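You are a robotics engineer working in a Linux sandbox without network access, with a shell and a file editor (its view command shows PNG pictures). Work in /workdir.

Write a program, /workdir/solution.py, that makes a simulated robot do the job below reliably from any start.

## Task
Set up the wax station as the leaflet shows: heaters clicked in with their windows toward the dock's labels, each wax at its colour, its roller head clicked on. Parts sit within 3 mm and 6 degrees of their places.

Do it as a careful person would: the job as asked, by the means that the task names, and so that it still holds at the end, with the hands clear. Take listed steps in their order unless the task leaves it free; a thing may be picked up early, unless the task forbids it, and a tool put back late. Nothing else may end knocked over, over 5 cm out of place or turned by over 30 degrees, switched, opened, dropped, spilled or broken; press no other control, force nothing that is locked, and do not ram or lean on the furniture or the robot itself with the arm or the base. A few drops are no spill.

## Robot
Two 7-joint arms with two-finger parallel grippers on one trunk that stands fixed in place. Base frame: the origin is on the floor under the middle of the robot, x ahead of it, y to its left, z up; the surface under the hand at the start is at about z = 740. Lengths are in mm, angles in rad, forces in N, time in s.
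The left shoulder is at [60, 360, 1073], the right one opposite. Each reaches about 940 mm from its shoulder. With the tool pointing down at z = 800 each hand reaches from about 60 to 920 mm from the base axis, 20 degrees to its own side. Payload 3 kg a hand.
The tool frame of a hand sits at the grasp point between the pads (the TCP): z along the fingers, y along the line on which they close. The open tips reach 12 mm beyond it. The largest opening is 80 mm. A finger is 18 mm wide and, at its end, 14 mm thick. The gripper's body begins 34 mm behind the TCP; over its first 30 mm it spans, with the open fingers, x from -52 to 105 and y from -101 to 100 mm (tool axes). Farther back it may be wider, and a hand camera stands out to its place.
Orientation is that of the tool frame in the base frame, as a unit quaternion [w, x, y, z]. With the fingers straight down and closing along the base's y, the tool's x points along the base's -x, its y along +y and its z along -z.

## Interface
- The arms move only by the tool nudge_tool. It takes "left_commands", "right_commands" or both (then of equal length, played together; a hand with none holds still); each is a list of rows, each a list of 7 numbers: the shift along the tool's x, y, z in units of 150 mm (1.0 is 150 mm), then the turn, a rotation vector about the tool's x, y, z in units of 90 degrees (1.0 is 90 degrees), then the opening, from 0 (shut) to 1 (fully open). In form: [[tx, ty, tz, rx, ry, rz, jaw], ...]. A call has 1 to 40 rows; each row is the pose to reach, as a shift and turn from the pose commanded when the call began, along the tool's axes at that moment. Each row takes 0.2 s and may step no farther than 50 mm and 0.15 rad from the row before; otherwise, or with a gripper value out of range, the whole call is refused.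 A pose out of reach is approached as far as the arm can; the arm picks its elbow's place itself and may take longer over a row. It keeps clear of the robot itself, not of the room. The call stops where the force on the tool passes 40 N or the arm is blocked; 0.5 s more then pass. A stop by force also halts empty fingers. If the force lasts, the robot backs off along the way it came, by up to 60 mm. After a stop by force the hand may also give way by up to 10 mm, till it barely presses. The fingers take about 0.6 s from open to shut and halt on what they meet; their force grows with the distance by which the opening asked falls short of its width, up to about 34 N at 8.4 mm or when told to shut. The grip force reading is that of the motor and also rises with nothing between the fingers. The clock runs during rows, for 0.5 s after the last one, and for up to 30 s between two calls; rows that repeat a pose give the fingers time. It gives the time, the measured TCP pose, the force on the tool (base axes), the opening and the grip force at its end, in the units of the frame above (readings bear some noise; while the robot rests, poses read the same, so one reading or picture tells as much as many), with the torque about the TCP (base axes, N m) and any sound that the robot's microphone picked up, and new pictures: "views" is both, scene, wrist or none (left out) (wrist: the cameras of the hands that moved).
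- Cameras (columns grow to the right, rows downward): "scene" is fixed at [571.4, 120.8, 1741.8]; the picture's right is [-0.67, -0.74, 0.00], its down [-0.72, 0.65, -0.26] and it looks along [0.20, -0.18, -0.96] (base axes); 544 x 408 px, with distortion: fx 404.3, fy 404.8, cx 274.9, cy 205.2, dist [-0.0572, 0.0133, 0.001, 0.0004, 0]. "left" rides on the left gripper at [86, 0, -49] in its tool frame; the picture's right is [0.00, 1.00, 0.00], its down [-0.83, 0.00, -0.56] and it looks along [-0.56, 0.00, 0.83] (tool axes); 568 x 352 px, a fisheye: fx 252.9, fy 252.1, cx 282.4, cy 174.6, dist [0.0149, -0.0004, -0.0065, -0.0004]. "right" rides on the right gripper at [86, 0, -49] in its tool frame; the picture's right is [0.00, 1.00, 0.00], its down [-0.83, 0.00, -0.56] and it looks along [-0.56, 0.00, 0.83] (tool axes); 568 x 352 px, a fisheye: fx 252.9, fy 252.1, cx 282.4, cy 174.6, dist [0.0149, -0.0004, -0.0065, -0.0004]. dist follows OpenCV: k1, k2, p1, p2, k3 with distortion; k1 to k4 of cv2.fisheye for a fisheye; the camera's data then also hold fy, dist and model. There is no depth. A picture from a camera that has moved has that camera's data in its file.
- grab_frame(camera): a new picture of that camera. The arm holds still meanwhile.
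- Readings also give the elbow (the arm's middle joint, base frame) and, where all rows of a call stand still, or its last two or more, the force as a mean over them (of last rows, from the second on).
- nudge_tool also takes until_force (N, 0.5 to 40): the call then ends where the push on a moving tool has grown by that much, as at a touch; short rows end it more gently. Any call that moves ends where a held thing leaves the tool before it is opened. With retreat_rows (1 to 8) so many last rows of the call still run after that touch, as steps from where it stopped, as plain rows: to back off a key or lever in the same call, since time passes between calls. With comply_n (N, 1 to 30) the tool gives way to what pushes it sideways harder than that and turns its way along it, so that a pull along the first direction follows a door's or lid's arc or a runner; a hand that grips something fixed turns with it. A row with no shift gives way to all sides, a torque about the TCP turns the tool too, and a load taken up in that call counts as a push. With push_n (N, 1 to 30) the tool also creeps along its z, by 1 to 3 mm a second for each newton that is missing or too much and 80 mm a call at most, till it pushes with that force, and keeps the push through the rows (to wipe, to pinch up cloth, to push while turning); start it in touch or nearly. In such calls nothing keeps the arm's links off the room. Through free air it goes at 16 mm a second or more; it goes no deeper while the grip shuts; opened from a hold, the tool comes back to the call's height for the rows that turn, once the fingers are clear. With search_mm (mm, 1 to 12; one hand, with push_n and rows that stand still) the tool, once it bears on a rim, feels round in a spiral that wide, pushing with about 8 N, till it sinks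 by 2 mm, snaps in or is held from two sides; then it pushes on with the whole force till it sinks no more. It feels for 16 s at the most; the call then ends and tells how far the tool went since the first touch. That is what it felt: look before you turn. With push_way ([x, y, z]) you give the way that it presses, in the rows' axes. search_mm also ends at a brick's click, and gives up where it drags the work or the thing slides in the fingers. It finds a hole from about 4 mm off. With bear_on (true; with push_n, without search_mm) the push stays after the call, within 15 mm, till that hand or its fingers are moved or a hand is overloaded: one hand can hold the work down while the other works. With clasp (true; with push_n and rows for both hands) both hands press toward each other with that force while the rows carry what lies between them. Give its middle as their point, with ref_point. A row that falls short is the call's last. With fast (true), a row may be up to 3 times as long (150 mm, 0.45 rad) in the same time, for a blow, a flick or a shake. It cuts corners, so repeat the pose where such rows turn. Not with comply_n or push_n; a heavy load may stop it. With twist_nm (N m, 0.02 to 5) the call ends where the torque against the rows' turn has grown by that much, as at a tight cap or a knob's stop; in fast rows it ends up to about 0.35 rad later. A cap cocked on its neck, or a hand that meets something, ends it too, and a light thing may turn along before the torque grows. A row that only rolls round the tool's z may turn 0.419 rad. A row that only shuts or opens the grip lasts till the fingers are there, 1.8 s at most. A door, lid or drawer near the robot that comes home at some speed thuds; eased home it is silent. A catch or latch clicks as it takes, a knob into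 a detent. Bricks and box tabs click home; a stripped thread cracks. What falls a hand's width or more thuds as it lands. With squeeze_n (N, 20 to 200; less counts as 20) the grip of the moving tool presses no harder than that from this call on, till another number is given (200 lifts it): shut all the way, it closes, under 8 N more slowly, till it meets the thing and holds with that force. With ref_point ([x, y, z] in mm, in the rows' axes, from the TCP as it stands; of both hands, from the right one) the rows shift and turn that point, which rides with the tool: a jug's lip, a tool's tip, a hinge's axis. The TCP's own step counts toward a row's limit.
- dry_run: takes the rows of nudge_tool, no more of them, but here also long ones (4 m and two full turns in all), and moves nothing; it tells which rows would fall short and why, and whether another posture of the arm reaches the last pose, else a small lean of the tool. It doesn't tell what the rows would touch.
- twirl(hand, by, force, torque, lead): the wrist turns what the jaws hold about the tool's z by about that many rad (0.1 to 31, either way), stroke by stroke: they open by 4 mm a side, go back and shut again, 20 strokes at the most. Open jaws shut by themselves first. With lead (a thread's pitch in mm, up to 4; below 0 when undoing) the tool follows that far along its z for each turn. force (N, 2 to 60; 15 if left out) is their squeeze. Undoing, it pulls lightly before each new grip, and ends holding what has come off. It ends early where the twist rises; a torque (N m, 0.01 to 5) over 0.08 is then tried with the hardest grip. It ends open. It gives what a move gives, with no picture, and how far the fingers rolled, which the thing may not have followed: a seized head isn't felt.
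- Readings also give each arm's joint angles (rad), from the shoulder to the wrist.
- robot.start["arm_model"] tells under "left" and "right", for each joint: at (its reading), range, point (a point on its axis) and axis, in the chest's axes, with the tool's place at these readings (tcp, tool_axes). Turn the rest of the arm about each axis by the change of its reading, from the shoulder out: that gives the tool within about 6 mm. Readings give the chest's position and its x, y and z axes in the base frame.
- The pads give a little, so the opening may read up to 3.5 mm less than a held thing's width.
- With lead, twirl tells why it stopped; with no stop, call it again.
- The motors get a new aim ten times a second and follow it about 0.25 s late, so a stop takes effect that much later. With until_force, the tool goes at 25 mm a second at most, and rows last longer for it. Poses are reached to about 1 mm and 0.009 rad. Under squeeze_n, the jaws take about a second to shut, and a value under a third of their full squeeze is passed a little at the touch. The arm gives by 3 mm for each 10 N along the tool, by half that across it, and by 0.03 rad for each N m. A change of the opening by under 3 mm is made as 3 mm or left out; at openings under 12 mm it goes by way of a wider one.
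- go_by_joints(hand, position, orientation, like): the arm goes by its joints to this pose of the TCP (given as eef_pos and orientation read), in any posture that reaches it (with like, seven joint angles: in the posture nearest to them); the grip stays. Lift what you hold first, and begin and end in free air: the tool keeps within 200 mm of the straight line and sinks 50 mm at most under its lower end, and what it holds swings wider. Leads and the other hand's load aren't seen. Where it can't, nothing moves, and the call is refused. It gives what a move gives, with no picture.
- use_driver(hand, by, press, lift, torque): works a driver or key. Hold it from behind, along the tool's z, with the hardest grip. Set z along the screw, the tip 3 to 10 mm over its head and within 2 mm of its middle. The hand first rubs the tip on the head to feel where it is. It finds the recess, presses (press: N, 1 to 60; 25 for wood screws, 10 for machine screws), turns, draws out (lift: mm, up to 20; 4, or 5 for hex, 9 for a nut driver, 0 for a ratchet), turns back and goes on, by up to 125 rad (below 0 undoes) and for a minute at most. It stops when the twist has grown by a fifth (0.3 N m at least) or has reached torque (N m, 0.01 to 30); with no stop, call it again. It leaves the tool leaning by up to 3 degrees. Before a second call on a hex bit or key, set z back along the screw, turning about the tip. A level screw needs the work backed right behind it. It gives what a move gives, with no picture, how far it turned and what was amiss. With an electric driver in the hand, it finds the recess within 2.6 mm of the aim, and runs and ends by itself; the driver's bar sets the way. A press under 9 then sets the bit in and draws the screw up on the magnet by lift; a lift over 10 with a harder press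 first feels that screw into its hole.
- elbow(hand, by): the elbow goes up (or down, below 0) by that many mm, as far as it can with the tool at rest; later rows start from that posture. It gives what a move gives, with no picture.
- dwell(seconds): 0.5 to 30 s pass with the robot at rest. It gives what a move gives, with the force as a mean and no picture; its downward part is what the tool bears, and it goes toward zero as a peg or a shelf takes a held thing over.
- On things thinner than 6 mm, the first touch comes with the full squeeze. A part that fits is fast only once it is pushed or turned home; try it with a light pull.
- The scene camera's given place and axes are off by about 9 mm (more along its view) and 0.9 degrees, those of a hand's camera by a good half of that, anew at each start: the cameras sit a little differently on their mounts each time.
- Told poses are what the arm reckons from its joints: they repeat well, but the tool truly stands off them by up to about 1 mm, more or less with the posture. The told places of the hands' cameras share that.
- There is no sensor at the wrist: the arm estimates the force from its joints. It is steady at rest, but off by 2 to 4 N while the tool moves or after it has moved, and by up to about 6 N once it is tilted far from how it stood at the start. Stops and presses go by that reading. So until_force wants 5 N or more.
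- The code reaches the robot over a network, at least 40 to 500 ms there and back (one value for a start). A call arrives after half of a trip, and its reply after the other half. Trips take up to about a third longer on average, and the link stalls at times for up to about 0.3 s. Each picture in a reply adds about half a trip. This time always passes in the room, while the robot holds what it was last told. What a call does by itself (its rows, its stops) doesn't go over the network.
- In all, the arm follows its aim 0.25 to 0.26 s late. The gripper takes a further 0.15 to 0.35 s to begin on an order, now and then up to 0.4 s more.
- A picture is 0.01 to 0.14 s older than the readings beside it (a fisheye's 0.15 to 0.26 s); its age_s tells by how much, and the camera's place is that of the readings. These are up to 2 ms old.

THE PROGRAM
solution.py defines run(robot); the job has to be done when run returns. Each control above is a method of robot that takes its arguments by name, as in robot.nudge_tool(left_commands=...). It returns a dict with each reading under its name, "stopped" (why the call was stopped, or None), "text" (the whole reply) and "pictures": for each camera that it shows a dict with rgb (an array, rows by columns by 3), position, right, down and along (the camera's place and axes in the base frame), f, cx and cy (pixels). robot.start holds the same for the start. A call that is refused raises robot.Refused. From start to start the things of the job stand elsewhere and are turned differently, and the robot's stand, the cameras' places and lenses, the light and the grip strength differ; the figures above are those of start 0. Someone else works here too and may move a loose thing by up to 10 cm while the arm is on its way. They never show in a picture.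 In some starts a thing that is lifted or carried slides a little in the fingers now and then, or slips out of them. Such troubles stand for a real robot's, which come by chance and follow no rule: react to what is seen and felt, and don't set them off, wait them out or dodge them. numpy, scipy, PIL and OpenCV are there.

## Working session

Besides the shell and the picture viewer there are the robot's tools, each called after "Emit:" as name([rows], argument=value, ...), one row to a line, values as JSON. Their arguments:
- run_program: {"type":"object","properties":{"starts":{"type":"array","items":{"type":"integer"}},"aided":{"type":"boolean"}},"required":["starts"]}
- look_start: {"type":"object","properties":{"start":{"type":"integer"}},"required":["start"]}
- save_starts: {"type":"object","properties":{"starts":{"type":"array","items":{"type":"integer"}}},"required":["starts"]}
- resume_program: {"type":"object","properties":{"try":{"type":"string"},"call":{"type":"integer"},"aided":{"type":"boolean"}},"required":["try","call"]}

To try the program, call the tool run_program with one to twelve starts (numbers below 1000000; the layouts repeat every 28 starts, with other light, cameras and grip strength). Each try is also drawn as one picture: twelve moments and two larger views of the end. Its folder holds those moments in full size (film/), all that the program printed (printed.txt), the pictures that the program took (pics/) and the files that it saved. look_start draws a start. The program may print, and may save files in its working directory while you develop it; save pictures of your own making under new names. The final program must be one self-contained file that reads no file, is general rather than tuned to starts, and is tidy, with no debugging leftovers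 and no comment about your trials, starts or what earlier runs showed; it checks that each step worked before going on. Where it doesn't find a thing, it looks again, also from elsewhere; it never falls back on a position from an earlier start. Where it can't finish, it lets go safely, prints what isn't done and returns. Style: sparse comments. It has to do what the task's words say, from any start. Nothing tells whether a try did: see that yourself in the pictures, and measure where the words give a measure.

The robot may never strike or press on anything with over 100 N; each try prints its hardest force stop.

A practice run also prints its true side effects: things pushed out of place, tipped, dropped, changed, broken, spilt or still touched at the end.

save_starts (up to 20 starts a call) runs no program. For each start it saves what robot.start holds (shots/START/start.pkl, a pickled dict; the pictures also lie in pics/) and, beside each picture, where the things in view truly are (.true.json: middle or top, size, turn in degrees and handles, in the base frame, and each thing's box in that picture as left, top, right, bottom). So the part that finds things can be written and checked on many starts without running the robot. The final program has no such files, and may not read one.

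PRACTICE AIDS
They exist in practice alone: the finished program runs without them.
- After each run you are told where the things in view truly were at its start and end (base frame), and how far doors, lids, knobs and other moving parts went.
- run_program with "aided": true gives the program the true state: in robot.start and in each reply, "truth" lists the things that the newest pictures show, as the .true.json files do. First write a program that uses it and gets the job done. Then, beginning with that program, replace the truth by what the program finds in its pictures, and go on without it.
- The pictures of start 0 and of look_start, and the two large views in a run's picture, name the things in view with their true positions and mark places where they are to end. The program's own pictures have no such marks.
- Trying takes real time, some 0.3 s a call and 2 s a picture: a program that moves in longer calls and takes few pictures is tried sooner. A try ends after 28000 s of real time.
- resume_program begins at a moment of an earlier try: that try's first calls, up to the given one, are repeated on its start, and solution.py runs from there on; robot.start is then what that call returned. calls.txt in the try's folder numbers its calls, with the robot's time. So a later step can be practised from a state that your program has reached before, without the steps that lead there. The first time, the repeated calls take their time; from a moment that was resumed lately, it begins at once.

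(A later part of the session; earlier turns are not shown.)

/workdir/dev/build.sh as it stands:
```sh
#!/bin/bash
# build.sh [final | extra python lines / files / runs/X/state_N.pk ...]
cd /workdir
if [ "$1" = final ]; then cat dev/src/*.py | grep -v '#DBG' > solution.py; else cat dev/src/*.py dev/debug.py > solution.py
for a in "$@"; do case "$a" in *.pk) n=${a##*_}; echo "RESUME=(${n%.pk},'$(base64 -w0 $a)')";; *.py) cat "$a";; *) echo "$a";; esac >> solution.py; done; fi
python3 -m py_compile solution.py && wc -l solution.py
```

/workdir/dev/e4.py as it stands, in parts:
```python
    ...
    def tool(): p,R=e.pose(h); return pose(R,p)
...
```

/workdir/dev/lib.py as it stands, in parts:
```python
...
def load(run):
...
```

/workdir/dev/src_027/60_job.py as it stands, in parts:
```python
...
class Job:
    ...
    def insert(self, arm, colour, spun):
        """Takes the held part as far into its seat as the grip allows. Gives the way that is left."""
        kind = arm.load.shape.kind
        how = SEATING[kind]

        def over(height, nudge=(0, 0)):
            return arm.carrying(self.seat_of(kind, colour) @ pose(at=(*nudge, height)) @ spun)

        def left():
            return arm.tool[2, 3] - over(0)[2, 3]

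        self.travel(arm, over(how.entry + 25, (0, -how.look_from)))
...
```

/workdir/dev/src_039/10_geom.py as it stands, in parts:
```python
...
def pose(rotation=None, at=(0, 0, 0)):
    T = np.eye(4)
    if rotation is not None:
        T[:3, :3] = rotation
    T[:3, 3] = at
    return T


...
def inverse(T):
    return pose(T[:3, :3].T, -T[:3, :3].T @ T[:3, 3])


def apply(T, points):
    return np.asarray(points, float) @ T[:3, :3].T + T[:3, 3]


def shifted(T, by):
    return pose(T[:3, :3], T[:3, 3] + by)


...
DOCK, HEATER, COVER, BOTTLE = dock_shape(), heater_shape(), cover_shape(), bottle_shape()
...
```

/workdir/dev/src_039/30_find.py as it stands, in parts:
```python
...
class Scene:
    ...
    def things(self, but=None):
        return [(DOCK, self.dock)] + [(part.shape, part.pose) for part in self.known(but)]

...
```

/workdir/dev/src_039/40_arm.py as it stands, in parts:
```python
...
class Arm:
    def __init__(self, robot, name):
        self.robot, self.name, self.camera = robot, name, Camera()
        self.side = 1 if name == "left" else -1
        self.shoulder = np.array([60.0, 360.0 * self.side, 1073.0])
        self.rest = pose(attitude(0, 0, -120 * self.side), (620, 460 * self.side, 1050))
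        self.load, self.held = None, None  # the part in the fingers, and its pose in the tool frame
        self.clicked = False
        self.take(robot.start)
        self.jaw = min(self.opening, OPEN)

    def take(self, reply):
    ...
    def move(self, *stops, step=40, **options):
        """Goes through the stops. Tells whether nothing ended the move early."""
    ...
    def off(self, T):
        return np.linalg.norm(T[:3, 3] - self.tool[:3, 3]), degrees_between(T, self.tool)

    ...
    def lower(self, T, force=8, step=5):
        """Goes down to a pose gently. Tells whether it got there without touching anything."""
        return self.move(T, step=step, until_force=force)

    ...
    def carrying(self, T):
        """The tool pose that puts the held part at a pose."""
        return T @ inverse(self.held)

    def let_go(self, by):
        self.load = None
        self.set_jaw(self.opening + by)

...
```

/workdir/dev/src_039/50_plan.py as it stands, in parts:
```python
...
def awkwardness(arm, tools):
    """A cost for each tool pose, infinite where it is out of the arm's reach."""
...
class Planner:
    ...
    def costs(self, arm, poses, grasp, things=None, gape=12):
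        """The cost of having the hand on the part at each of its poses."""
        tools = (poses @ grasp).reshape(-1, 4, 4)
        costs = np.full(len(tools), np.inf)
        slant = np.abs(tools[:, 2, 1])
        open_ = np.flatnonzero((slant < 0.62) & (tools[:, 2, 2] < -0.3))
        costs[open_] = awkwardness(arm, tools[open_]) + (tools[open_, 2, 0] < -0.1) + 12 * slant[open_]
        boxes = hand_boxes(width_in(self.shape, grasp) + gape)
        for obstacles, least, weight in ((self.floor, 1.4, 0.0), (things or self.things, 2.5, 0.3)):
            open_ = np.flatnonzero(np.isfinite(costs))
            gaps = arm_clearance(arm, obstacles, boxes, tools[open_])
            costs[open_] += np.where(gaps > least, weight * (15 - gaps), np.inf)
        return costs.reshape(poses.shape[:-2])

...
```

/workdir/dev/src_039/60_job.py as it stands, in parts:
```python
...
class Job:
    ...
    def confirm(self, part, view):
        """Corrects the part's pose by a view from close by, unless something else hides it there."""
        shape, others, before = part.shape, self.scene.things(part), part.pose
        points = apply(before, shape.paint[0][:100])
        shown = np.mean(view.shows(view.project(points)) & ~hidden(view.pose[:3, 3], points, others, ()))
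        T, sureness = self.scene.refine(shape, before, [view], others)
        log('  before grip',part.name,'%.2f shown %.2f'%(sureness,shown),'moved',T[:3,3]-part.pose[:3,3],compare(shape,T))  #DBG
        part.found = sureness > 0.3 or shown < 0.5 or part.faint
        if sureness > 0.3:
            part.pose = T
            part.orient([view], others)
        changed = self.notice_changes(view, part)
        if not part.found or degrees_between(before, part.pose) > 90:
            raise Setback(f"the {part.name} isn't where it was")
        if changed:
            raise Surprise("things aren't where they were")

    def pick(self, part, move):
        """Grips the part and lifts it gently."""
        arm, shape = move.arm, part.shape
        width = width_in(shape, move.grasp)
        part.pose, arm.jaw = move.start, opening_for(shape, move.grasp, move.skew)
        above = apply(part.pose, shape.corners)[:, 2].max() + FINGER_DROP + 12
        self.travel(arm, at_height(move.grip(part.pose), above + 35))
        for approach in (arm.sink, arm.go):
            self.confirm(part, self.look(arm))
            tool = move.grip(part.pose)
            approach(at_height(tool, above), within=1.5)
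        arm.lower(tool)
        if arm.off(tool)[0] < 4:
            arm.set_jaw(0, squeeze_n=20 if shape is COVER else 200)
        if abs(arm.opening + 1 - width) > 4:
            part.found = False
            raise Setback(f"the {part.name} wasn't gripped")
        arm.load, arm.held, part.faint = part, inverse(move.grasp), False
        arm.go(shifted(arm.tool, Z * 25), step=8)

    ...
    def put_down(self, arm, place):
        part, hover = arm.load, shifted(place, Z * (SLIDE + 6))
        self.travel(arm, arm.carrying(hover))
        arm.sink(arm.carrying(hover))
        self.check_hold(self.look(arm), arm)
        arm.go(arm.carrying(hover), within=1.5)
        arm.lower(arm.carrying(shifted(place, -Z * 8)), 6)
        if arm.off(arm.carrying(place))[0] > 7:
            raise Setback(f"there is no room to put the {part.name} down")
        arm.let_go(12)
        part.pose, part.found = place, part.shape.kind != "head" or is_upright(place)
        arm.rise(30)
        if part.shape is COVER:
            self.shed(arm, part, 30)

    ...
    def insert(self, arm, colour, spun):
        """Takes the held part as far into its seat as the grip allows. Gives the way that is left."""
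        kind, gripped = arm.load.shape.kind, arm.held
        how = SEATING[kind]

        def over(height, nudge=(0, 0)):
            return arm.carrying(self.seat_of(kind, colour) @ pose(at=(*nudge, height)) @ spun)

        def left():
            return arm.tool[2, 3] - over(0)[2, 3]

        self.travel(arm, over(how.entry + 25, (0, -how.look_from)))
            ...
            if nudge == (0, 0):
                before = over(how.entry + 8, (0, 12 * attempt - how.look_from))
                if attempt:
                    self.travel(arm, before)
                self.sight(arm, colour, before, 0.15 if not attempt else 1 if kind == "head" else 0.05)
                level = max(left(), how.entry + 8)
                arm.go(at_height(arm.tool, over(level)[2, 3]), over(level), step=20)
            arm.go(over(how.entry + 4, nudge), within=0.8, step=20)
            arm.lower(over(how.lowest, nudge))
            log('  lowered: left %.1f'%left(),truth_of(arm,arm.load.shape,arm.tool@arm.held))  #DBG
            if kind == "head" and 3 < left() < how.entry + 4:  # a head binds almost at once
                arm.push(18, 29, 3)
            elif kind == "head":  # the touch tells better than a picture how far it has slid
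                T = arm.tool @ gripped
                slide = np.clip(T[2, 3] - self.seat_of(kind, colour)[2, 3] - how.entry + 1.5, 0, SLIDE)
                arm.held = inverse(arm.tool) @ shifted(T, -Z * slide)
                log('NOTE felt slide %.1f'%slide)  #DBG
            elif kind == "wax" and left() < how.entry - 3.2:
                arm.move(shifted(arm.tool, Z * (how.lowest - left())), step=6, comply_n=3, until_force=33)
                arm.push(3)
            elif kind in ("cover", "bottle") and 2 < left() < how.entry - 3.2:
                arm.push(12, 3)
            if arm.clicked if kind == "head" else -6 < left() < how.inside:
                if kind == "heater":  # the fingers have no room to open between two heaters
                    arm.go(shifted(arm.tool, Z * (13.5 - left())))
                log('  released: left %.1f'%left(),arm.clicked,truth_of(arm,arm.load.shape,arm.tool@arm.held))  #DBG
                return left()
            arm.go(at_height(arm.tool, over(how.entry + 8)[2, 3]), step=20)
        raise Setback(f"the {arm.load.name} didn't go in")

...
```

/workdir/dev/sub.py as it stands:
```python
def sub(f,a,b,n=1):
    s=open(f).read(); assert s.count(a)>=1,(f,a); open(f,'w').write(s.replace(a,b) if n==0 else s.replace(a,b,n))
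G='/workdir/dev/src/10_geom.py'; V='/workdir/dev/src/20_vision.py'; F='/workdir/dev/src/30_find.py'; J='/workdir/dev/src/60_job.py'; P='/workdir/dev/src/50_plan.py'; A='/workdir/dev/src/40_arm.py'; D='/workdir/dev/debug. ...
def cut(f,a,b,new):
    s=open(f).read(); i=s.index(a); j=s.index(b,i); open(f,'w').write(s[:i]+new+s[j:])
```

```bash
cd /workdir; cat > /tmp/e1.py <<'EOF'
exec(open('/workdir/dev/sub.py').read())
sub(A,'''        self.clicked = False
        self.take(robot.start)''','''        self.gripped, self.clicked = None, False  # its pose there when it was taken
        self.take(robot.start)''')
sub(A,'''    def let_go(self, by):''','''    def slide(self):
        """How far the held part seems to have slid down in the fingers."""
        return max((self.tool @ (self.gripped - self.held))[2, 3], 0)

    def let_go(self, by):''')
sub(J,'''        arm.load, arm.held, part.faint = part, inverse(move.grasp), False
''','''        arm.load, part.faint = part, False
        arm.held = arm.gripped = inverse(move.grasp)
''')
sub(J,'''        arm.lower(arm.carrying(shifted(place, -Z * 8)), 6)
        if arm.off(arm.carrying(place))[0] > 7:
''','''        arm.lower(arm.carrying(shifted(place, -Z * (8 + arm.slide()))), 6)
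        if not -7 - arm.slide() < arm.tool[2, 3] - arm.carrying(place)[2, 3] < 7:
''')
sub(J,'''        kind, gripped = arm.load.shape.kind, arm.held
''','''        kind = arm.load.shape.kind
''')
sub(J,'''                T = arm.tool @ gripped
''','''                T = arm.tool @ arm.gripped
''')
sub(J,'''            arm.lower(over(how.lowest, nudge))
''','''            doubt = arm.slide() if kind in ("cover", "bottle") else 0  # these go down till they touch
            arm.lower(over(how.lowest - doubt, nudge))
''')
sub(J,'''else -6 < left() < how.inside:''','''else -6 - doubt < left() < how.inside:''')
sub(J,'''        shape, others, before = part.shape, self.scene.things(part), part.pose
        points = apply(before, shape.paint[0][:100])
''','''        shape, others, before = part.shape, self.scene.things(part), part.pose
        points = apply(before, shape.paint[0][:100])
        if shape is COVER and view.pose[2, 3] < points[:, 2].max() + 25:  # from the side it hardly shows
            return
''')
sub(P,'''        costs[open_] = awkwardness(arm, tools[open_]) + (tools[open_, 2, 0] < -0.1) + 12 * slant[open_]
''','''        low_camera = 1.0 * (tools[:, 2, 0] < -0.1) + 3 * (tools[:, 2, 0] < -0.5) * (self.shape is COVER)
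        costs[open_] = awkwardness(arm, tools[open_]) + (low_camera + 12 * slant)[open_]
''')
EOF
python3 /tmp/e1.py; awk 'length>110 && !/#DBG/{print FILENAME": "FNR}' dev/src/*.py; sed -n '/    def insert/,/    def press/p' dev/src/60_job.py | grep -v DBG
```

```text
    def insert(self, arm, colour, spun):
        """Takes the held part as far into its seat as the grip allows. Gives the way that is left."""
        kind = arm.load.shape.kind
        how = SEATING[kind]

        def over(height, nudge=(0, 0)):
            return arm.carrying(self.seat_of(kind, colour) @ pose(at=(*nudge, height)) @ spun)

        def left():
            return arm.tool[2, 3] - over(0)[2, 3]

        self.travel(arm, over(how.entry + 25, (0, -how.look_from)))
        for attempt, nudge in enumerate(NUDGES):
            if nudge == (0, 0):
                before = over(how.entry + 8, (0, 12 * attempt - how.look_from))
                if attempt:
                    self.travel(arm, before)
                self.sight(arm, colour, before, 0.15 if not attempt else 1 if kind == "head" else 0.05)
                level = max(left(), how.entry + 8)
                arm.go(at_height(arm.tool, over(level)[2, 3]), over(level), step=20)
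            arm.go(over(how.entry + 4, nudge), within=0.8, step=20)
            doubt = arm.slide() if kind in ("cover", "bottle") else 0  # these go down till they touch
            arm.lower(over(how.lowest - doubt, nudge))
            if kind == "head" and 3 < left() < how.entry + 4:  # a head binds almost at once
                arm.push(18, 29, 3)
            elif kind == "head":  # the touch tells better than a picture how far it has slid
                T = arm.tool @ arm.gripped
                slide = np.clip(T[2, 3] - self.seat_of(kind, colour)[2, 3] - how.entry + 1.5, 0, SLIDE)
                arm.held = inverse(arm.tool) @ shifted(T, -Z * slide)
            elif kind == "wax" and left() < how.entry - 3.2:
                arm.move(shifted(arm.tool, Z * (how.lowest - left())), step=6, comply_n=3, until_force=33)
                arm.push(3)
            elif kind in ("cover", "bottle") and 2 < left() < how.entry - 3.2:
                arm.push(12, 3)
            if arm.clicked if kind == "head" else -6 - doubt < left() < how.inside:
                if kind == "heater":  # the fingers have no room to open between two heaters
                    arm.go(shifted(arm.tool, Z * (13.5 - left())))
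                return left()
            arm.go(at_height(arm.tool, over(how.entry + 8)[2, 3]), step=20)
        raise Setback(f"the {arm.load.name} didn't go in")

    def press(self, arm, part, firmly=False):
```

```bash
cd /workdir; dev/build.sh runs/039_start443/state_498.pk
```

```text
2113 solution.py
```

Emit:
resume_program(try="039_start443", call=498)

```text
start 443: the program ran to its end; ended at 996 s after 59 calls; force stops 0; side effects: none; picture: runs/040_start443/film.png
truly, at the start (base frame, mm): wax heater dock middle [855.0, 20.0, 766.0], turned -90.0 degrees; honey wax cartridge middle [731.0, -275.0, 806.0], turned 75.0 degrees; clear roller cover middle [735.0, 130.0, 772.0], turned -86.0 degrees; rose wax cartridge middle [855.0, -242.0, 806.0], turned -86.0 degrees; clear roller cover middle [734.0, 4.0, 772.0], turned -160.0 degrees; aloe wax cartridge middle [675.0, -230.0, 806.0], turned -81.0 degrees; clear roller cover middle [735.0, -70.0, 772.0], turned -83.0 degrees; after wax oil bottle middle [670.0, -140.0, 804.0], turned -90.0 degrees; roll-on heater middle [675.0, 275.0, 798.0], turned -82.0 degrees; yellow roller head middle [655.0, 60.0, 762.0], turned -85.0 degrees; roll-on heater middle [765.0, 263.0, 798.0], turned -95.0 degrees; pink roller head middle [655.0, -30.0, 762.0], turned -98.0 degrees; roll-on heater middle [855.0, 275.0, 798.0], turned -87.0 degrees; green roller head middle [655.0, 150.0, 762.0], turned -90.0 degrees; wax station board middle [770.0, 20.0, 744.0], turned -90.0 degrees
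truly, at the end (base frame, mm): wax heater dock middle [855.0, 20.0, 766.0], turned -90.0 degrees; honey wax cartridge middle [860.0, 125.0, 832.0], turned 90.0 degrees; clear roller cover middle [860.0, 125.0, 890.0], turned -90.0 degrees; rose wax cartridge middle [860.0, 50.0, 832.0], turned -90.0 degrees; clear roller cover middle [860.0, 51.0, 890.0], turned 90.0 degrees; aloe wax cartridge middle [860.0, -25.0, 832.0], turned -89.0 degrees; clear roller cover middle [861.0, -25.0, 890.0], turned -90.0 degrees; after wax oil bottle middle [860.0, -95.0, 822.0], turned 90.0 degrees; roll-on heater middle [860.0, -25.0, 816.0], turned -89.0 degrees; yellow roller head middle [860.0, 125.0, 896.0], turned -90.0 degrees; roll-on heater middle [860.0, 125.0, 816.0], turned -90.0 degrees; pink roller head middle [860.0, 50.0, 896.0], turned -90.0 degrees; roll-on heater middle [860.0, 50.0, 816.0], turned -90.0 degrees; green roller head middle [861.0, -25.0, 896.0], turned -89.0 degrees; scrap tray middle [885.0, -375.0, 752.0], turned -90.0 degrees
restored [array([-0.1, -0.6, -0.1]), array([-0.2,  0. ,  0. ])]
```

```bash
cd /workdir; ls -d runs/04*; dev/lg 040 170 | grep -v '^    [lr] ' | awk '/===== cover green/{on=1} on' | head -24; cat runs/040_start443/printed.txt | head
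```

```text
runs/040_start443
===== cover green
 CHECKPOINT 499
plan cover right c0.0 az 0 t 40^ L600 -> az -0 t 40^ L676 h47 SEAT
 before grip cover 0.69 shown 1.00 moved [-4.1 -0.3 0. ] at [725.8 10.1 772.2] yaw -90 tilt 0
 before grip cover 0.77 shown 1.00 moved [-1.5 0.3 0. ] at [724.3 10.4 772.2] yaw -90 tilt 0
 in hand cover 0.52 0.83 SLID change [-0. -2. -7.7] [0.5 0.1 0.2] at [813.5 -24. 934.4] yaw -90 tilt 1
 seat seen 0.90 [1.3 0.9 0. ] [-0. -0. 0.6]
 lowered: left -7.2 
 released: left -7.2 False 
 in seat cover 0 0.73 0.50 [-0.1 0. -2.9]
===== bottle blue
 CHECKPOINT 522
plan oil bottle right c12.2 az-150 t 30^ L674 -> az 31 t 30^ L668 h110 SEAT
 before grip oil bottle 0.55 shown 1.00 moved [-0.2 0.1 0. ] at [670. -140. 804.2] yaw 120 tilt 0
 before grip oil bottle 0.48 shown 1.00 moved [0.5 0.2 0. ] at [670.5 -139.8 804.2] yaw 120 tilt 0
 in hand oil bottle 0.83 0.85 change [-0.3 -1.1 0.8] [-0. 0.2 -0. ] at [796.3 -96.6 862.2] yaw -59 tilt 0
 seat seen 0.83 [-0.4 -1.1 0. ] [0. 0. -0.4]
 lowered: left 0.9 
 released: left 0.9 False 
 in seat oil bottle 0.0 0.61 0.65 [0.2 -0. -1.7]
 in seat cover 0.0 0.45 0.50 [0.4 -0.4 -0.2]
 in seat cover 0.0 0.59 0.50 [1.3 -0.6 0.4]
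 in seat cover 0.0 0.69 0.50 [1.2 -0.8 3.2]
 in seat cover 0.0 0.65 0.50 [0.9 0.2 -1.1]
restored [array([-0.1, -0.6, -0.1]), array([-0.2,  0. ,  0. ])]
```

```bash
cd /workdir; cp -r dev/src dev/src_040; dev/build.sh final; echo "--- leftovers:"; grep -n "DBG\|log(\|open(\|pickle\|truth\|print(\|STOP_AT\|spy\|checkpoint\|restore" solution.py; echo "--- long lines:"; awk 'length>110{print FNR": "length}' solution.py; echo "--- pyflakes:"; python3 -m pyflakes solution.py 2>&1 | head; echo "--- names used once:"; python3 - <<'EOF'
import ast,re,collections
s=open('/workdir/solution.py').read(); t=ast.parse(s)
c=collections.Counter(re.findall(r'[A-Za-z_]\w*',s))
for n in ast.walk(t):
    if isinstance(n,(ast.FunctionDef,ast.ClassDef)) and c[n.name]<2: print('def',n.name)
    if isinstance(n,ast.Name) and isinstance(n.ctx,ast.Store) and c[n.id]<2: print('name',n.id,n.lineno)
    if isinstance(n,ast.Attribute) and isinstance(n.ctx,ast.Store) and c[n.attr]<2: print('attr',n.attr,n.lineno)
    if isinstance(n,ast.ExceptHandler) and n.name and not any(isinstance(m,ast.Name) and m.id==n.name for m in ast.walk(n)): print('unused except name',n.lineno)
for f in ast.walk(t):
    if isinstance(f,ast.FunctionDef):
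        st={m.id for m in ast.walk(f) if isinstance(m,ast.Name) and isinstance(m.ctx,ast.Store)}|{a.arg for a in f.args.args}
        ld={m.id for m in ast.walk(f) if isinstance(m,ast.Name) and isinstance(m.ctx,ast.Load)}
        if st-ld-{'_','self'}: print('unused in',f.name,st-ld-{'_','self'})
EOF
echo "--- comments:"; grep -n "#" solution.py | grep -v "# ----" | sed 's/.*# /# /' | cut -c1-120
```

```text
2005 solution.py
--- leftovers:
1988:                print(f"Trouble in withdrawing: {setback}.")
1995:                print(f"Not done: the {shape.kind} at the {colour} label {state}.")
2003:        print(f"Stopped: {trouble}.")
--- long lines:
--- pyflakes:
python3.13: No module named pyflakes
--- names used once:
def run
--- comments:
# In the dock's frame: the board under it, and the stretch of the table where things may be.
# For each colour, the mix of R, G and B that rises on entering it.
# Hue with its spread, then the least and the most saturation.
# How each kind may come to rest after a fall, and how else than upright it may then be put down.
# A head lies too far over to be stood up in one turn, but it rights itself from a small lean.
# only its level faces catch the light
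# A heater's dark openings: the face's normal, the axis of the flip that puts the opposite face
# in its place, and points in the opening, each with two on the wall beside it.
# it has been missed in a view from close by, yet was still there
# where the dock stood at first, which tells where the board is
# its outline doesn't tell how it is turned about its axis
# on its top it has next to no colour
# the part in the fingers, and its pose in the tool frame
# its pose there when it was taken
# The hand behind its fingers, in the tool frame: palm, body, plug, camera, bracket and flange.
# The forearm dips from a raised elbow, and the wrist bends up from it only a little.
# The heights at which each kind is held for seating, and for shifting it about; the best first.
# Shallow grasps, by the edge, are for tight corners.
# The highest grip is made to fit between the neighbours.
# off the dark board
# Looks for the left hand, in the dock's frame: x, y, z, tilt, spin. The right hand mirrors them.
# how far a tilted hand's fingertips reach below its grasp point
# how far a carried part may have slid down in the fingers
# For each kind: what must be there first, what it sits in and how high; how far above its seat it
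# enters, is lowered to in the grip, and is surely in; how far before the seat both show well;
# whether it clicks; the opening for pressing on its top.
# from the side it hardly shows
# these go down till they touch
# a head binds almost at once
# the touch tells better than a picture how far it has slid
# the fingers have no room to open between two heaters
# pressed from above it would cock, so it is gripped anew
```

```bash
cd /workdir; cat > /tmp/e1.py <<'EOF'
exec(open('/workdir/dev/sub.py').read())
sub(A,'''        self.gripped, self.clicked = None, False  # its pose there when it was taken
''','''        self.gripped = None  # that pose as it was when the part was taken
        self.clicked = False
''')
EOF
python3 /tmp/e1.py; dev/build.sh final; cp solution.py dev/final_041.py; md5sum solution.py
```

```text
2006 solution.py
a39b474ec38d7c6e850f6f635a714a88  solution.py
```

Emit:
run_program(starts=[444,445,446,447,448,449,450,451,452,453])

```text
start 444: the program ran to its end; ended at 965 s after 481 calls; force stops 0; side effects: none; picture: runs/041_start444/film.png
truly, at the start (base frame, mm): wax heater dock middle [854.0, -17.0, 766.0], turned -91.0 degrees; honey wax cartridge middle [777.0, -285.0, 806.0], turned -59.0 degrees; clear roller cover middle [736.0, 94.0, 772.0], turned -87.0 degrees; rose wax cartridge middle [850.0, -279.0, 806.0], turned -87.0 degrees; clear roller cover middle [734.0, -6.0, 772.0], turned -94.0 degrees; aloe wax cartridge middle [642.0, -412.0, 752.0], turned 151.0 degrees; clear roller cover middle [748.0, -81.0, 772.0], turned -173.0 degrees; after wax oil bottle middle [666.0, -175.0, 804.0], turned -91.0 degrees; roll-on heater middle [678.0, 240.0, 798.0], turned -83.0 degrees; yellow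 roller head middle [655.0, 26.0, 762.0], turned -86.0 degrees; roll-on heater middle [768.0, 227.0, 798.0], turned -96.0 degrees; pink roller head middle [653.0, -64.0, 762.0], turned -99.0 degrees; roll-on heater middle [858.0, 238.0, 798.0], turned -88.0 degrees; green roller head middle [656.0, 116.0, 762.0], turned -91.0 degrees
truly, at the end (base frame, mm): wax heater dock middle [854.0, -17.0, 766.0], turned -91.0 degrees; honey wax cartridge middle [860.0, 87.0, 832.0], turned -92.0 degrees; clear roller cover middle [861.0, 88.0, 890.0], turned -92.0 degrees; rose wax cartridge middle [860.0, 12.0, 832.0], turned -91.0 degrees; clear roller cover middle [860.0, 13.0, 890.0], turned -91.0 degrees; aloe wax cartridge middle [858.0, -62.0, 832.0], turned -90.0 degrees; clear roller cover middle [858.0, -62.0, 890.0], turned -90.0 degrees; after wax oil bottle middle [857.0, -132.0, 822.0], turned 90.0 degrees; roll-on heater middle [858.0, -62.0, 816.0], turned -90.0 degrees; yellow roller head middle [860.0, 87.0, 896.0], turned -92.0 degrees; roll-on heater middle [861.0, 88.0, 816.0], turned -91.0 degrees; pink roller head middle [860.0, 12.0, 896.0], turned -91.0 degrees; roll-on heater middle [860.0, 13.0, 816.0], turned -91.0 degrees; green roller head middle [858.0, -62.0, 896.0], turned -90.0 degrees; scrap tray middle [885.0, -425.0, 752.0], turned -90.0 degrees

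start 445: the program ran to its end; ended at 743 s after 432 calls; force stops 0; side effects: none; picture: runs/041_start445/film.png
truly, at the start (base frame, mm): wax heater dock middle [855.0, 20.0, 766.0], turned -90.0 degrees; honey wax cartridge middle [670.0, -300.0, 806.0], turned 82.0 degrees; clear roller cover middle [735.0, 130.0, 772.0], turned -86.0 degrees; rose wax cartridge middle [855.0, -242.0, 806.0], turned -86.0 degrees; clear roller cover middle [759.0, 50.0, 772.0], turned 146.0 degrees; aloe wax cartridge middle [749.0, -256.0, 806.0], turned 136.0 degrees; clear roller cover middle [735.0, -70.0, 772.0], turned -83.0 degrees; after wax oil bottle middle [670.0, -140.0, 804.0], turned -90.0 degrees; roll-on heater middle [675.0, 275.0, 798.0], turned -82.0 degrees; yellow roller head middle [655.0, 60.0, 762.0], turned -85.0 degrees; roll-on heater middle [765.0, 263.0, 798.0], turned -95.0 degrees; pink roller head middle [655.0, -30.0, 762.0], turned -98.0 degrees; roll-on heater middle [855.0, 275.0, 798.0], turned -87.0 degrees; green roller head middle [655.0, 150.0, 762.0], turned -90.0 degrees; wax station board middle [770.0, 20.0, 744.0], turned -90.0 degrees
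truly, at the end (base frame, mm): wax heater dock middle [855.0, 20.0, 766.0], turned -90.0 degrees; honey wax cartridge middle [860.0, 125.0, 832.0], turned 90.0 degrees; clear roller cover middle [860.0, 125.0, 890.0], turned -90.0 degrees; rose wax cartridge middle [860.0, 50.0, 832.0], turned -90.0 degrees; clear roller cover middle [861.0, 51.0, 890.0], turned 90.0 degrees; aloe wax cartridge middle [860.0, -25.0, 832.0], turned -89.0 degrees; clear roller cover middle [860.0, -24.0, 890.0], turned -89.0 degrees; after wax oil bottle middle [860.0, -95.0, 822.0], turned 91.0 degrees; roll-on heater middle [860.0, -25.0, 816.0], turned -90.0 degrees; yellow roller head middle [860.0, 125.0, 896.0], turned -91.0 degrees; roll-on heater middle [860.0, 125.0, 816.0], turned -90.0 degrees; pink roller head middle [860.0, 50.0, 896.0], turned -90.0 degrees; roll-on heater middle [860.0, 50.0, 816.0], turned -90.0 degrees; green roller head middle [860.0, -25.0, 896.0], turned -89.0 degrees; scrap tray middle [885.0, -375.0, 752.0], turned -90.0 degrees

start 446: the program ran to its end; ended at 814 s after 445 calls; force stops 0; side effects: none; picture: runs/041_start446/film.png
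truly, at the start (base frame, mm): wax heater dock middle [853.0, 16.0, 766.0], turned -90.0 degrees; honey wax cartridge middle [763.0, -234.0, 806.0], turned -96.0 degrees; clear roller cover middle [733.0, 126.0, 772.0], turned -86.0 degrees; rose wax cartridge middle [853.0, -246.0, 806.0], turned -86.0 degrees; clear roller cover middle [733.0, 26.0, 772.0], turned -93.0 degrees; aloe wax cartridge middle [654.0, -296.0, 806.0], turned -141.0 degrees; clear roller cover middle [757.0, -75.0, 772.0], turned 7.0 degrees; after wax oil bottle middle [668.0, -144.0, 804.0], turned -90.0 degrees; roll-on heater middle [673.0, 271.0, 798.0], turned -82.0 degrees; yellow roller head middle [653.0, 56.0, 762.0], turned -85.0 degrees; roll-on heater middle [763.0, 259.0, 798.0], turned -95.0 degrees; pink roller head middle [653.0, -34.0, 762.0], turned -98.0 degrees; roll-on heater middle [853.0, 271.0, 798.0], turned -87.0 degrees; green roller head middle [653.0, 146.0, 762.0], turned -90.0 degrees; wax station board middle [768.0, 16.0, 744.0], turned -90.0 degrees; scrap tray middle [885.0, -375.0, 752.0], turned -90.0 degrees
truly, at the end (base frame, mm): wax heater dock middle [853.0, 16.0, 766.0], turned -90.0 degrees; honey wax cartridge middle [858.0, 121.0, 832.0], turned -89.0 degrees; clear roller cover middle [857.0, 47.0, 890.0], turned -90.0 degrees; rose wax cartridge middle [858.0, 47.0, 832.0], turned -90.0 degrees; clear roller cover middle [858.0, 121.0, 890.0], turned -90.0 degrees; aloe wax cartridge middle [858.0, -29.0, 832.0], turned -90.0 degrees; clear roller cover middle [858.0, -30.0, 890.0], turned 90.0 degrees; after wax oil bottle middle [858.0, -98.0, 822.0], turned 91.0 degrees; roll-on heater middle [858.0, -29.0, 816.0], turned -90.0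 degrees; yellow roller head middle [859.0, 121.0, 896.0], turned -89.0 degrees; roll-on heater middle [858.0, 121.0, 816.0], turned -89.0 degrees; pink roller head middle [858.0, 47.0, 896.0], turned -90.0 degrees; roll-on heater middle [858.0, 46.0, 816.0], turned -90.0 degrees; green roller head middle [858.0, -29.0, 896.0], turned -90.0 degrees; scrap tray middle [885.0, -375.0, 752.0], turned -90.0 degrees

start 447: the program ran to its end; ended at 822 s after 447 calls; force stops 0; side effects: none; picture: runs/041_start447/film.png
truly, at the start (base frame, mm): wax heater dock middle [855.0, 20.0, 766.0], turned -90.0 degrees; honey wax cartridge middle [765.0, -295.0, 806.0], turned -15.0 degrees; clear roller cover middle [735.0, 130.0, 772.0], turned -86.0 degrees; rose wax cartridge middle [855.0, -242.0, 806.0], turned -86.0 degrees; clear roller cover middle [719.0, -2.0, 772.0], turned 168.0 degrees; aloe wax cartridge middle [698.0, -245.0, 806.0], turned 112.0 degrees; clear roller cover middle [735.0, -70.0, 772.0], turned -83.0 degrees; after wax oil bottle middle [670.0, -140.0, 804.0], turned -90.0 degrees; roll-on heater middle [675.0, 275.0, 798.0], turned -82.0 degrees; yellow roller head middle [655.0, 60.0, 762.0], turned -85.0 degrees; roll-on heater middle [765.0, 263.0, 798.0], turned -95.0 degrees; pink roller head middle [655.0, -30.0, 762.0], turned -98.0 degrees; roll-on heater middle [855.0, 275.0, 798.0], turned -87.0 degrees; green roller head middle [655.0, 150.0, 762.0], turned -90.0 degrees; wax station board middle [770.0, 20.0, 744.0], turned -90.0 degrees; scrap tray middle [885.0, -375.0, 752.0], turned -90.0 degrees
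truly, at the end (base frame, mm): wax heater dock middle [855.0, 20.0, 766.0], turned -90.0 degrees; honey wax cartridge middle [860.0, 125.0, 832.0], turned 90.0 degrees; clear roller cover middle [860.0, 125.0, 890.0], turned -90.0 degrees; rose wax cartridge middle [860.0, 50.0, 832.0], turned -91.0 degrees; clear roller cover middle [860.0, 50.0, 890.0], turned -91.0 degrees; aloe wax cartridge middle [860.0, -25.0, 832.0], turned 90.0 degrees; clear roller cover middle [859.0, -25.0, 890.0], turned -90.0 degrees; after wax oil bottle middle [859.0, -95.0, 822.0], turned 90.0 degrees; roll-on heater middle [860.0, -25.0, 816.0], turned -90.0 degrees; yellow roller head middle [860.0, 125.0, 896.0], turned -90.0 degrees; roll-on heater middle [860.0, 125.0, 816.0], turned -90.0 degrees; pink roller head middle [860.0, 50.0, 896.0], turned -91.0 degrees; roll-on heater middle [860.0, 50.0, 816.0], turned -90.0 degrees; green roller head middle [860.0, -25.0, 896.0], turned -91.0 degrees; scrap tray middle [885.0, -375.0, 752.0], turned -90.0 degrees

start 448: the program ran to its end; ended at 779 s after 417 calls; force stops 0; side effects: none; picture: runs/041_start448/film.png
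truly, at the start (base frame, mm): wax heater dock middle [853.0, -26.0, 766.0], turned -90.0 degrees; honey wax cartridge middle [785.0, -313.0, 806.0], turned -58.0 degrees; clear roller cover middle [733.0, 84.0, 772.0], turned -86.0 degrees; rose wax cartridge middle [854.0, -288.0, 806.0], turned -86.0 degrees; clear roller cover middle [733.0, -16.0, 772.0], turned -93.0 degrees; aloe wax cartridge middle [698.0, -422.0, 752.0], turned -173.0 degrees; clear roller cover middle [716.0, -98.0, 772.0], turned -154.0 degrees; after wax oil bottle middle [668.0, -186.0, 804.0], turned -90.0 degrees; roll-on heater middle [673.0, 229.0, 798.0], turned -82.0 degrees; yellow roller head middle [653.0, 14.0, 762.0], turned -85.0 degrees; roll-on heater middle [763.0, 217.0, 798.0], turned -95.0 degrees; pink roller head middle [653.0, -76.0, 762.0], turned -98.0 degrees; roll-on heater middle [853.0, 229.0, 798.0], turned -87.0 degrees; green roller head middle [653.0, 104.0, 762.0], turned -90.0 degrees; scrap tray middle [885.0, -425.0, 752.0], turned -90.0 degrees; wax station board middle [768.0, -26.0, 744.0], turned -90.0 degrees
truly, at the end (base frame, mm): wax heater dock middle [853.0, -26.0, 766.0], turned -90.0 degrees; honey wax cartridge middle [858.0, 79.0, 832.0], turned -90.0 degrees; clear roller cover middle [859.0, 79.0, 890.0], turned -90.0 degrees; rose wax cartridge middle [858.0, 4.0, 832.0], turned -90.0 degrees; clear roller cover middle [858.0, -70.0, 890.0], turned -90.0 degrees; aloe wax cartridge middle [858.0, -71.0, 832.0], turned -90.0 degrees; clear roller cover middle [858.0, 5.0, 890.0], turned -90.0 degrees; after wax oil bottle middle [858.0, -141.0, 822.0], turned 90.0 degrees; roll-on heater middle [858.0, -71.0, 816.0], turned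 -90.0 degrees; yellow roller head middle [858.0, 79.0, 896.0], turned -90.0 degrees; roll-on heater middle [858.0, 79.0, 816.0], turned -90.0 degrees; pink roller head middle [858.0, 4.0, 896.0], turned -89.0 degrees; roll-on heater middle [858.0, 4.0, 816.0], turned -90.0 degrees; green roller head middle [859.0, -71.0, 896.0], turned -89.0 degrees; scrap tray middle [885.0, -425.0, 752.0], turned -90.0 degrees

start 449: the program ran to its end; ended at 755 s after 428 calls; force stops 0; side effects: none; picture: runs/041_start449/film.png
truly, at the start (base frame, mm): wax heater dock middle [842.0, 72.0, 766.0], turned -90.0 degrees; honey wax cartridge middle [720.0, -224.0, 806.0], turned -120.0 degrees; clear roller cover middle [722.0, 182.0, 772.0], turned -86.0 degrees; rose wax cartridge middle [842.0, -190.0, 806.0], turned -86.0 degrees; clear roller cover middle [706.0, 119.0, 772.0], turned 178.0 degrees; aloe wax cartridge middle [654.0, -246.0, 806.0], turned -26.0 degrees; clear roller cover middle [753.0, -5.0, 772.0], turned -106.0 degrees; after wax oil bottle middle [657.0, -88.0, 804.0], turned -90.0 degrees; roll-on heater middle [662.0, 327.0, 798.0], turned -82.0 degrees; yellow roller head middle [642.0, 112.0, 762.0], turned -85.0 degrees; roll-on heater middle [752.0, 315.0, 798.0], turned -95.0 degrees; pink roller head middle [642.0, 22.0, 762.0], turned -98.0 degrees; roll-on heater middle [842.0, 327.0, 798.0], turned -87.0 degrees; green roller head middle [642.0, 202.0, 762.0], turned -90.0 degrees; wax station board middle [757.0, 72.0, 744.0], turned -90.0 degrees; scrap tray middle [885.0, -325.0, 752.0], turned -90.0 degrees
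truly, at the end (base frame, mm): wax heater dock middle [842.0, 72.0, 766.0], turned -90.0 degrees; honey wax cartridge middle [846.0, 177.0, 832.0], turned -90.0 degrees; clear roller cover middle [847.0, 103.0, 890.0], turned -91.0 degrees; rose wax cartridge middle [847.0, 102.0, 832.0], turned -91.0 degrees; clear roller cover middle [846.0, 176.0, 890.0], turned 90.0 degrees; aloe wax cartridge middle [847.0, 27.0, 832.0], turned 90.0 degrees; clear roller cover middle [848.0, 27.0, 890.0], turned -90.0 degrees; after wax oil bottle middle [847.0, -43.0, 822.0], turned -89.0 degrees; roll-on heater middle [847.0, 27.0, 816.0], turned -90.0 degrees; yellow roller head middle [846.0, 177.0, 896.0], turned -90.0 degrees; roll-on heater middle [847.0, 177.0, 816.0], turned -90.0 degrees; pink roller head middle [847.0, 102.0, 896.0], turned -91.0 degrees; roll-on heater middle [847.0, 102.0, 816.0], turned -90.0 degrees; green roller head middle [847.0, 27.0, 896.0], turned -90.0 degrees; scrap tray middle [885.0, -325.0, 752.0], turned -90.0 degrees

start 450: the program ran to its end; ended at 762 s after 438 calls; force stops 0; side effects: none; picture: runs/041_start450/film.png
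truly, at the start (base frame, mm): wax heater dock middle [855.0, -3.0, 766.0], turned -89.0 degrees; honey wax cartridge middle [741.0, -281.0, 806.0], turned 91.0 degrees; clear roller cover middle [733.0, 105.0, 772.0], turned -85.0 degrees; rose wax cartridge middle [861.0, -265.0, 806.0], turned -85.0 degrees; clear roller cover middle [738.0, -31.0, 772.0], turned -149.0 degrees; aloe wax cartridge middle [667.0, -283.0, 806.0], turned 35.0 degrees; clear roller cover middle [753.0, -103.0, 772.0], turned -96.0 degrees; after wax oil bottle middle [674.0, -166.0, 804.0], turned -89.0 degrees; roll-on heater middle [670.0, 249.0, 798.0], turned -81.0 degrees; yellow roller head middle [654.0, 33.0, 762.0], turned -84.0 degrees; roll-on heater middle [760.0, 238.0, 798.0], turned -94.0 degrees; pink roller head middle [656.0, -57.0, 762.0], turned -97.0 degrees; roll-on heater middle [850.0, 252.0, 798.0], turned -86.0 degrees; green roller head middle [653.0, 123.0, 762.0], turned -89.0 degrees; wax station board middle [770.0, -4.0, 744.0], turned -89.0 degrees
truly, at the end (base frame, mm): wax heater dock middle [855.0, -3.0, 766.0], turned -89.0 degrees; honey wax cartridge middle [859.0, 103.0, 832.0], turned -89.0 degrees; clear roller cover middle [858.0, 103.0, 890.0], turned -89.0 degrees; rose wax cartridge middle [859.0, 28.0, 832.0], turned -89.0 degrees; clear roller cover middle [859.0, 27.0, 890.0], turned -89.0 degrees; aloe wax cartridge middle [861.0, -48.0, 832.0], turned -89.0 degrees; clear roller cover middle [861.0, -48.0, 890.0], turned -89.0 degrees; after wax oil bottle middle [863.0, -117.0, 822.0], turned 92.0 degrees; roll-on heater middle [861.0, -48.0, 816.0], turned -89.0 degrees; yellow roller head middle [859.0, 103.0, 896.0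], turned -89.0 degrees; roll-on heater middle [858.0, 102.0, 816.0], turned -89.0 degrees; pink roller head middle [859.0, 28.0, 896.0], turned -90.0 degrees; roll-on heater middle [860.0, 27.0, 816.0], turned -89.0 degrees; green roller head middle [861.0, -48.0, 896.0], turned -90.0 degrees; scrap tray middle [885.0, -425.0, 752.0], turned -90.0 degrees

start 451: the program ran to its end; ended at 1036 s after 520 calls; force stops 0; side effects: none; picture: runs/041_start451/film.png
truly, at the start (base frame, mm): wax heater dock middle [853.0, 18.0, 766.0], turned -92.0 degrees; honey wax cartridge middle [775.0, -288.0, 806.0], turned -102.0 degrees; clear roller cover middle [736.0, 131.0, 772.0], turned -88.0 degrees; rose wax cartridge middle [846.0, -244.0, 806.0], turned -88.0 degrees; clear roller cover middle [756.0, 57.0, 772.0], turned 118.0 degrees; aloe wax cartridge middle [616.0, -368.0, 752.0], turned -29.0 degrees; clear roller cover middle [739.0, -41.0, 772.0], turned -179.0 degrees; after wax oil bottle middle [664.0, -137.0, 804.0], turned -92.0 degrees; roll-on heater middle [680.0, 277.0, 798.0], turned -84.0 degrees; yellow roller head middle [654.0, 63.0, 762.0], turned -87.0 degrees; roll-on heater middle [770.0, 263.0, 798.0], turned -97.0 degrees; pink roller head middle [652.0, -27.0, 762.0], turned -100.0 degrees; roll-on heater middle [860.0, 272.0, 798.0], turned -89.0 degrees; green roller head middle [657.0, 153.0, 762.0], turned -92.0 degrees; wax station board middle [768.0, 20.0, 744.0], turned -92.0 degrees; scrap tray middle [885.0, -375.0, 752.0], turned -90.0 degrees
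truly, at the end (base frame, mm): wax heater dock middle [853.0, 17.0, 766.0], turned -92.0 degrees; honey wax cartridge middle [861.0, 122.0, 832.0], turned -92.0 degrees; clear roller cover middle [861.0, 123.0, 890.0], turned -92.0 degrees; rose wax cartridge middle [859.0, 48.0, 832.0], turned -92.0 degrees; clear roller cover middle [859.0, 48.0, 890.0], turned 88.0 degrees; aloe wax cartridge middle [857.0, -28.0, 832.0], turned 89.0 degrees; clear roller cover middle [857.0, -29.0, 890.0], turned -91.0 degrees; after wax oil bottle middle [855.0, -98.0, 822.0], turned -92.0 degrees; roll-on heater middle [857.0, -28.0, 816.0], turned -91.0 degrees; yellow roller head middle [861.0, 122.0, 896.0], turned -92.0 degrees; roll-on heater middle [861.0, 122.0, 816.0], turned -92.0 degrees; pink roller head middle [859.0, 48.0, 896.0], turned -92.0 degrees; roll-on heater middle [859.0, 47.0, 816.0], turned -92.0 degrees; green roller head middle [857.0, -28.0, 896.0], turned -91.0 degrees; scrap tray middle [885.0, -375.0, 752.0], turned -90.0 degrees

start 452: the program ran to its end; ended at 837 s after 466 calls; force stops 0; side effects: none; picture: runs/041_start452/film.png
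truly, at the start (base frame, mm): wax heater dock middle [855.0, 20.0, 766.0], turned -90.0 degrees; honey wax cartridge middle [722.0, -375.0, 752.0], turned 143.0 degrees; clear roller cover middle [735.0, 130.0, 772.0], turned -86.0 degrees; rose wax cartridge middle [855.0, -242.0, 806.0], turned -86.0 degrees; clear roller cover middle [720.0, 44.0, 772.0], turned 131.0 degrees; aloe wax cartridge middle [697.0, -273.0, 806.0], turned -150.0 degrees; clear roller cover middle [751.0, -42.0, 772.0], turned 83.0 degrees; after wax oil bottle middle [670.0, -140.0, 804.0], turned -90.0 degrees; roll-on heater middle [675.0, 275.0, 798.0], turned -82.0 degrees; yellow roller head middle [655.0, 60.0, 762.0], turned -85.0 degrees; roll-on heater middle [765.0, 263.0, 798.0], turned -95.0 degrees; pink roller head middle [655.0, -30.0, 762.0], turned -98.0 degrees; roll-on heater middle [855.0, 275.0, 798.0], turned -87.0 degrees; green roller head middle [655.0, 150.0, 762.0], turned -90.0 degrees; wax station board middle [770.0, 20.0, 744.0], turned -90.0 degrees
truly, at the end (base frame, mm): wax heater dock middle [855.0, 20.0, 766.0], turned -90.0 degrees; honey wax cartridge middle [860.0, 125.0, 832.0], turned -91.0 degrees; clear roller cover middle [860.0, 125.0, 890.0], turned -91.0 degrees; rose wax cartridge middle [860.0, 50.0, 832.0], turned -90.0 degrees; clear roller cover middle [860.0, 51.0, 890.0], turned 90.0 degrees; aloe wax cartridge middle [860.0, -25.0, 832.0], turned -90.0 degrees; clear roller cover middle [860.0, -25.0, 890.0], turned 90.0 degrees; after wax oil bottle middle [860.0, -96.0, 822.0], turned -90.0 degrees; roll-on heater middle [860.0, -25.0, 816.0], turned -90.0 degrees; yellow roller head middle [860.0, 125.0, 896.0],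 turned -91.0 degrees; roll-on heater middle [860.0, 125.0, 816.0], turned -91.0 degrees; pink roller head middle [860.0, 50.0, 896.0], turned -90.0 degrees; roll-on heater middle [860.0, 50.0, 816.0], turned -90.0 degrees; green roller head middle [860.0, -25.0, 896.0], turned -90.0 degrees; scrap tray middle [885.0, -375.0, 752.0], turned -90.0 degrees

start 453: the program ran to its end; ended at 774 s after 424 calls; force stops 0; side effects: none; picture: runs/041_start453/film.png
truly, at the start (base frame, mm): wax heater dock middle [855.0, -30.0, 766.0], turned -90.0 degrees; honey wax cartridge middle [774.0, -323.0, 806.0], turned -41.0 degrees; clear roller cover middle [735.0, 80.0, 772.0], turned -86.0 degrees; rose wax cartridge middle [855.0, -292.0, 806.0], turned -86.0 degrees; clear roller cover middle [735.0, -20.0, 772.0], turned -93.0 degrees; aloe wax cartridge middle [675.0, -280.0, 806.0], turned -81.0 degrees; clear roller cover middle [733.0, -104.0, 772.0], turned 64.0 degrees; after wax oil bottle middle [670.0, -190.0, 804.0], turned -90.0 degrees; roll-on heater middle [675.0, 225.0, 798.0], turned -82.0 degrees; yellow roller head middle [655.0, 10.0, 762.0], turned -85.0 degrees; roll-on heater middle [765.0, 213.0, 798.0], turned -95.0 degrees; pink roller head middle [655.0, -80.0, 762.0], turned -98.0 degrees; roll-on heater middle [855.0, 225.0, 798.0], turned -87.0 degrees; green roller head middle [655.0, 100.0, 762.0], turned -90.0 degrees; wax station board middle [770.0, -30.0, 744.0], turned -90.0 degrees; scrap tray middle [885.0, -425.0, 752.0], turned -90.0 degrees
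truly, at the end (base frame, mm): wax heater dock middle [855.0, -30.0, 766.0], turned -90.0 degrees; honey wax cartridge middle [860.0, 75.0, 832.0], turned -90.0 degrees; clear roller cover middle [860.0, 75.0, 890.0], turned -90.0 degrees; rose wax cartridge middle [860.0, 0.0, 832.0], turned -90.0 degrees; clear roller cover middle [860.0, 1.0, 890.0], turned -90.0 degrees; aloe wax cartridge middle [860.0, -75.0, 832.0], turned -89.0 degrees; clear roller cover middle [860.0, -75.0, 890.0], turned 91.0 degrees; after wax oil bottle middle [860.0, -145.0, 822.0], turned 87.0 degrees; roll-on heater middle [860.0, -75.0, 816.0], turned -89.0 degrees; yellow roller head middle [860.0, 75.0, 896.0], turned -90.0 degrees; roll-on heater middle [860.0, 75.0, 816.0], turned -90.0 degrees; pink roller head middle [860.0, 0.0, 896.0], turned -91.0 degrees; roll-on heater middle [860.0, 0.0, 816.0], turned -90.0 degrees; green roller head middle [860.0, -75.0, 896.0], turned -89.0 degrees; scrap tray middle [885.0, -425.0, 752.0], turned -90.0 degrees
```

```bash
cd /workdir; md5sum solution.py dev/final_041.py; ls runs | grep '^041'; for d in runs/041_start*; do echo "== $d"; cat $d/printed.txt; wc -l $d/calls.txt; grep -n -i -E "left the tool|thud|slip|slid" $d/calls.txt | head -10; done
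```

```text
a39b474ec38d7c6e850f6f635a714a88  solution.py
a39b474ec38d7c6e850f6f635a714a88  dev/final_041.py
041_start444
041_start445
041_start446
041_start447
041_start448
041_start449
041_start450
041_start451
041_start452
041_start453
== runs/041_start444
481 runs/041_start444/calls.txt
== runs/041_start445
432 runs/041_start445/calls.txt
== runs/041_start446
445 runs/041_start446/calls.txt
== runs/041_start447
447 runs/041_start447/calls.txt
== runs/041_start448
417 runs/041_start448/calls.txt
== runs/041_start449
428 runs/041_start449/calls.txt
== runs/041_start450
438 runs/041_start450/calls.txt
== runs/041_start451
520 runs/041_start451/calls.txt
== runs/041_start452
466 runs/041_start452/calls.txt
== runs/041_start453
424 runs/041_start453/calls.txt
```

```bash
cd /workdir; d=$(ls -d runs/041_start* | head -1); ls $d; head -30 $d/calls.txt; tail -5 $d/calls.txt
```

```text
calls.txt
film
film.png
pics
printed.txt
solution.py
1 4.3 s nudge_tool
2 8.7 s nudge_tool
3 13.0 s nudge_tool
4 13.3 s grab_frame
5 16.2 s nudge_tool
6 16.5 s grab_frame
7 19.6 s nudge_tool
8 19.9 s grab_frame
9 23.7 s nudge_tool
10 24.1 s grab_frame
11 26.8 s nudge_tool
12 27.1 s grab_frame
13 31.2 s nudge_tool
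14 31.5 s grab_frame
15 34.4 s nudge_tool
16 34.7 s grab_frame
17 37.0 s nudge_tool
18 37.3 s grab_frame
19 39.3 s nudge_tool
20 39.7 s grab_frame
21 43.0 s nudge_tool
22 47.4 s nudge_tool
23 47.7 s grab_frame
24 50.1 s nudge_tool
25 50.4 s grab_frame
26 53.6 s nudge_tool
27 53.9 s grab_frame
28 56.6 s nudge_tool
29 56.9 s grab_frame
30 60.2 s nudge_tool
477 959.2 s nudge_tool
478 959.5 s grab_frame
479 961.2 s nudge_tool
480 961.5 s grab_frame
481 964.8 s nudge_tool
```

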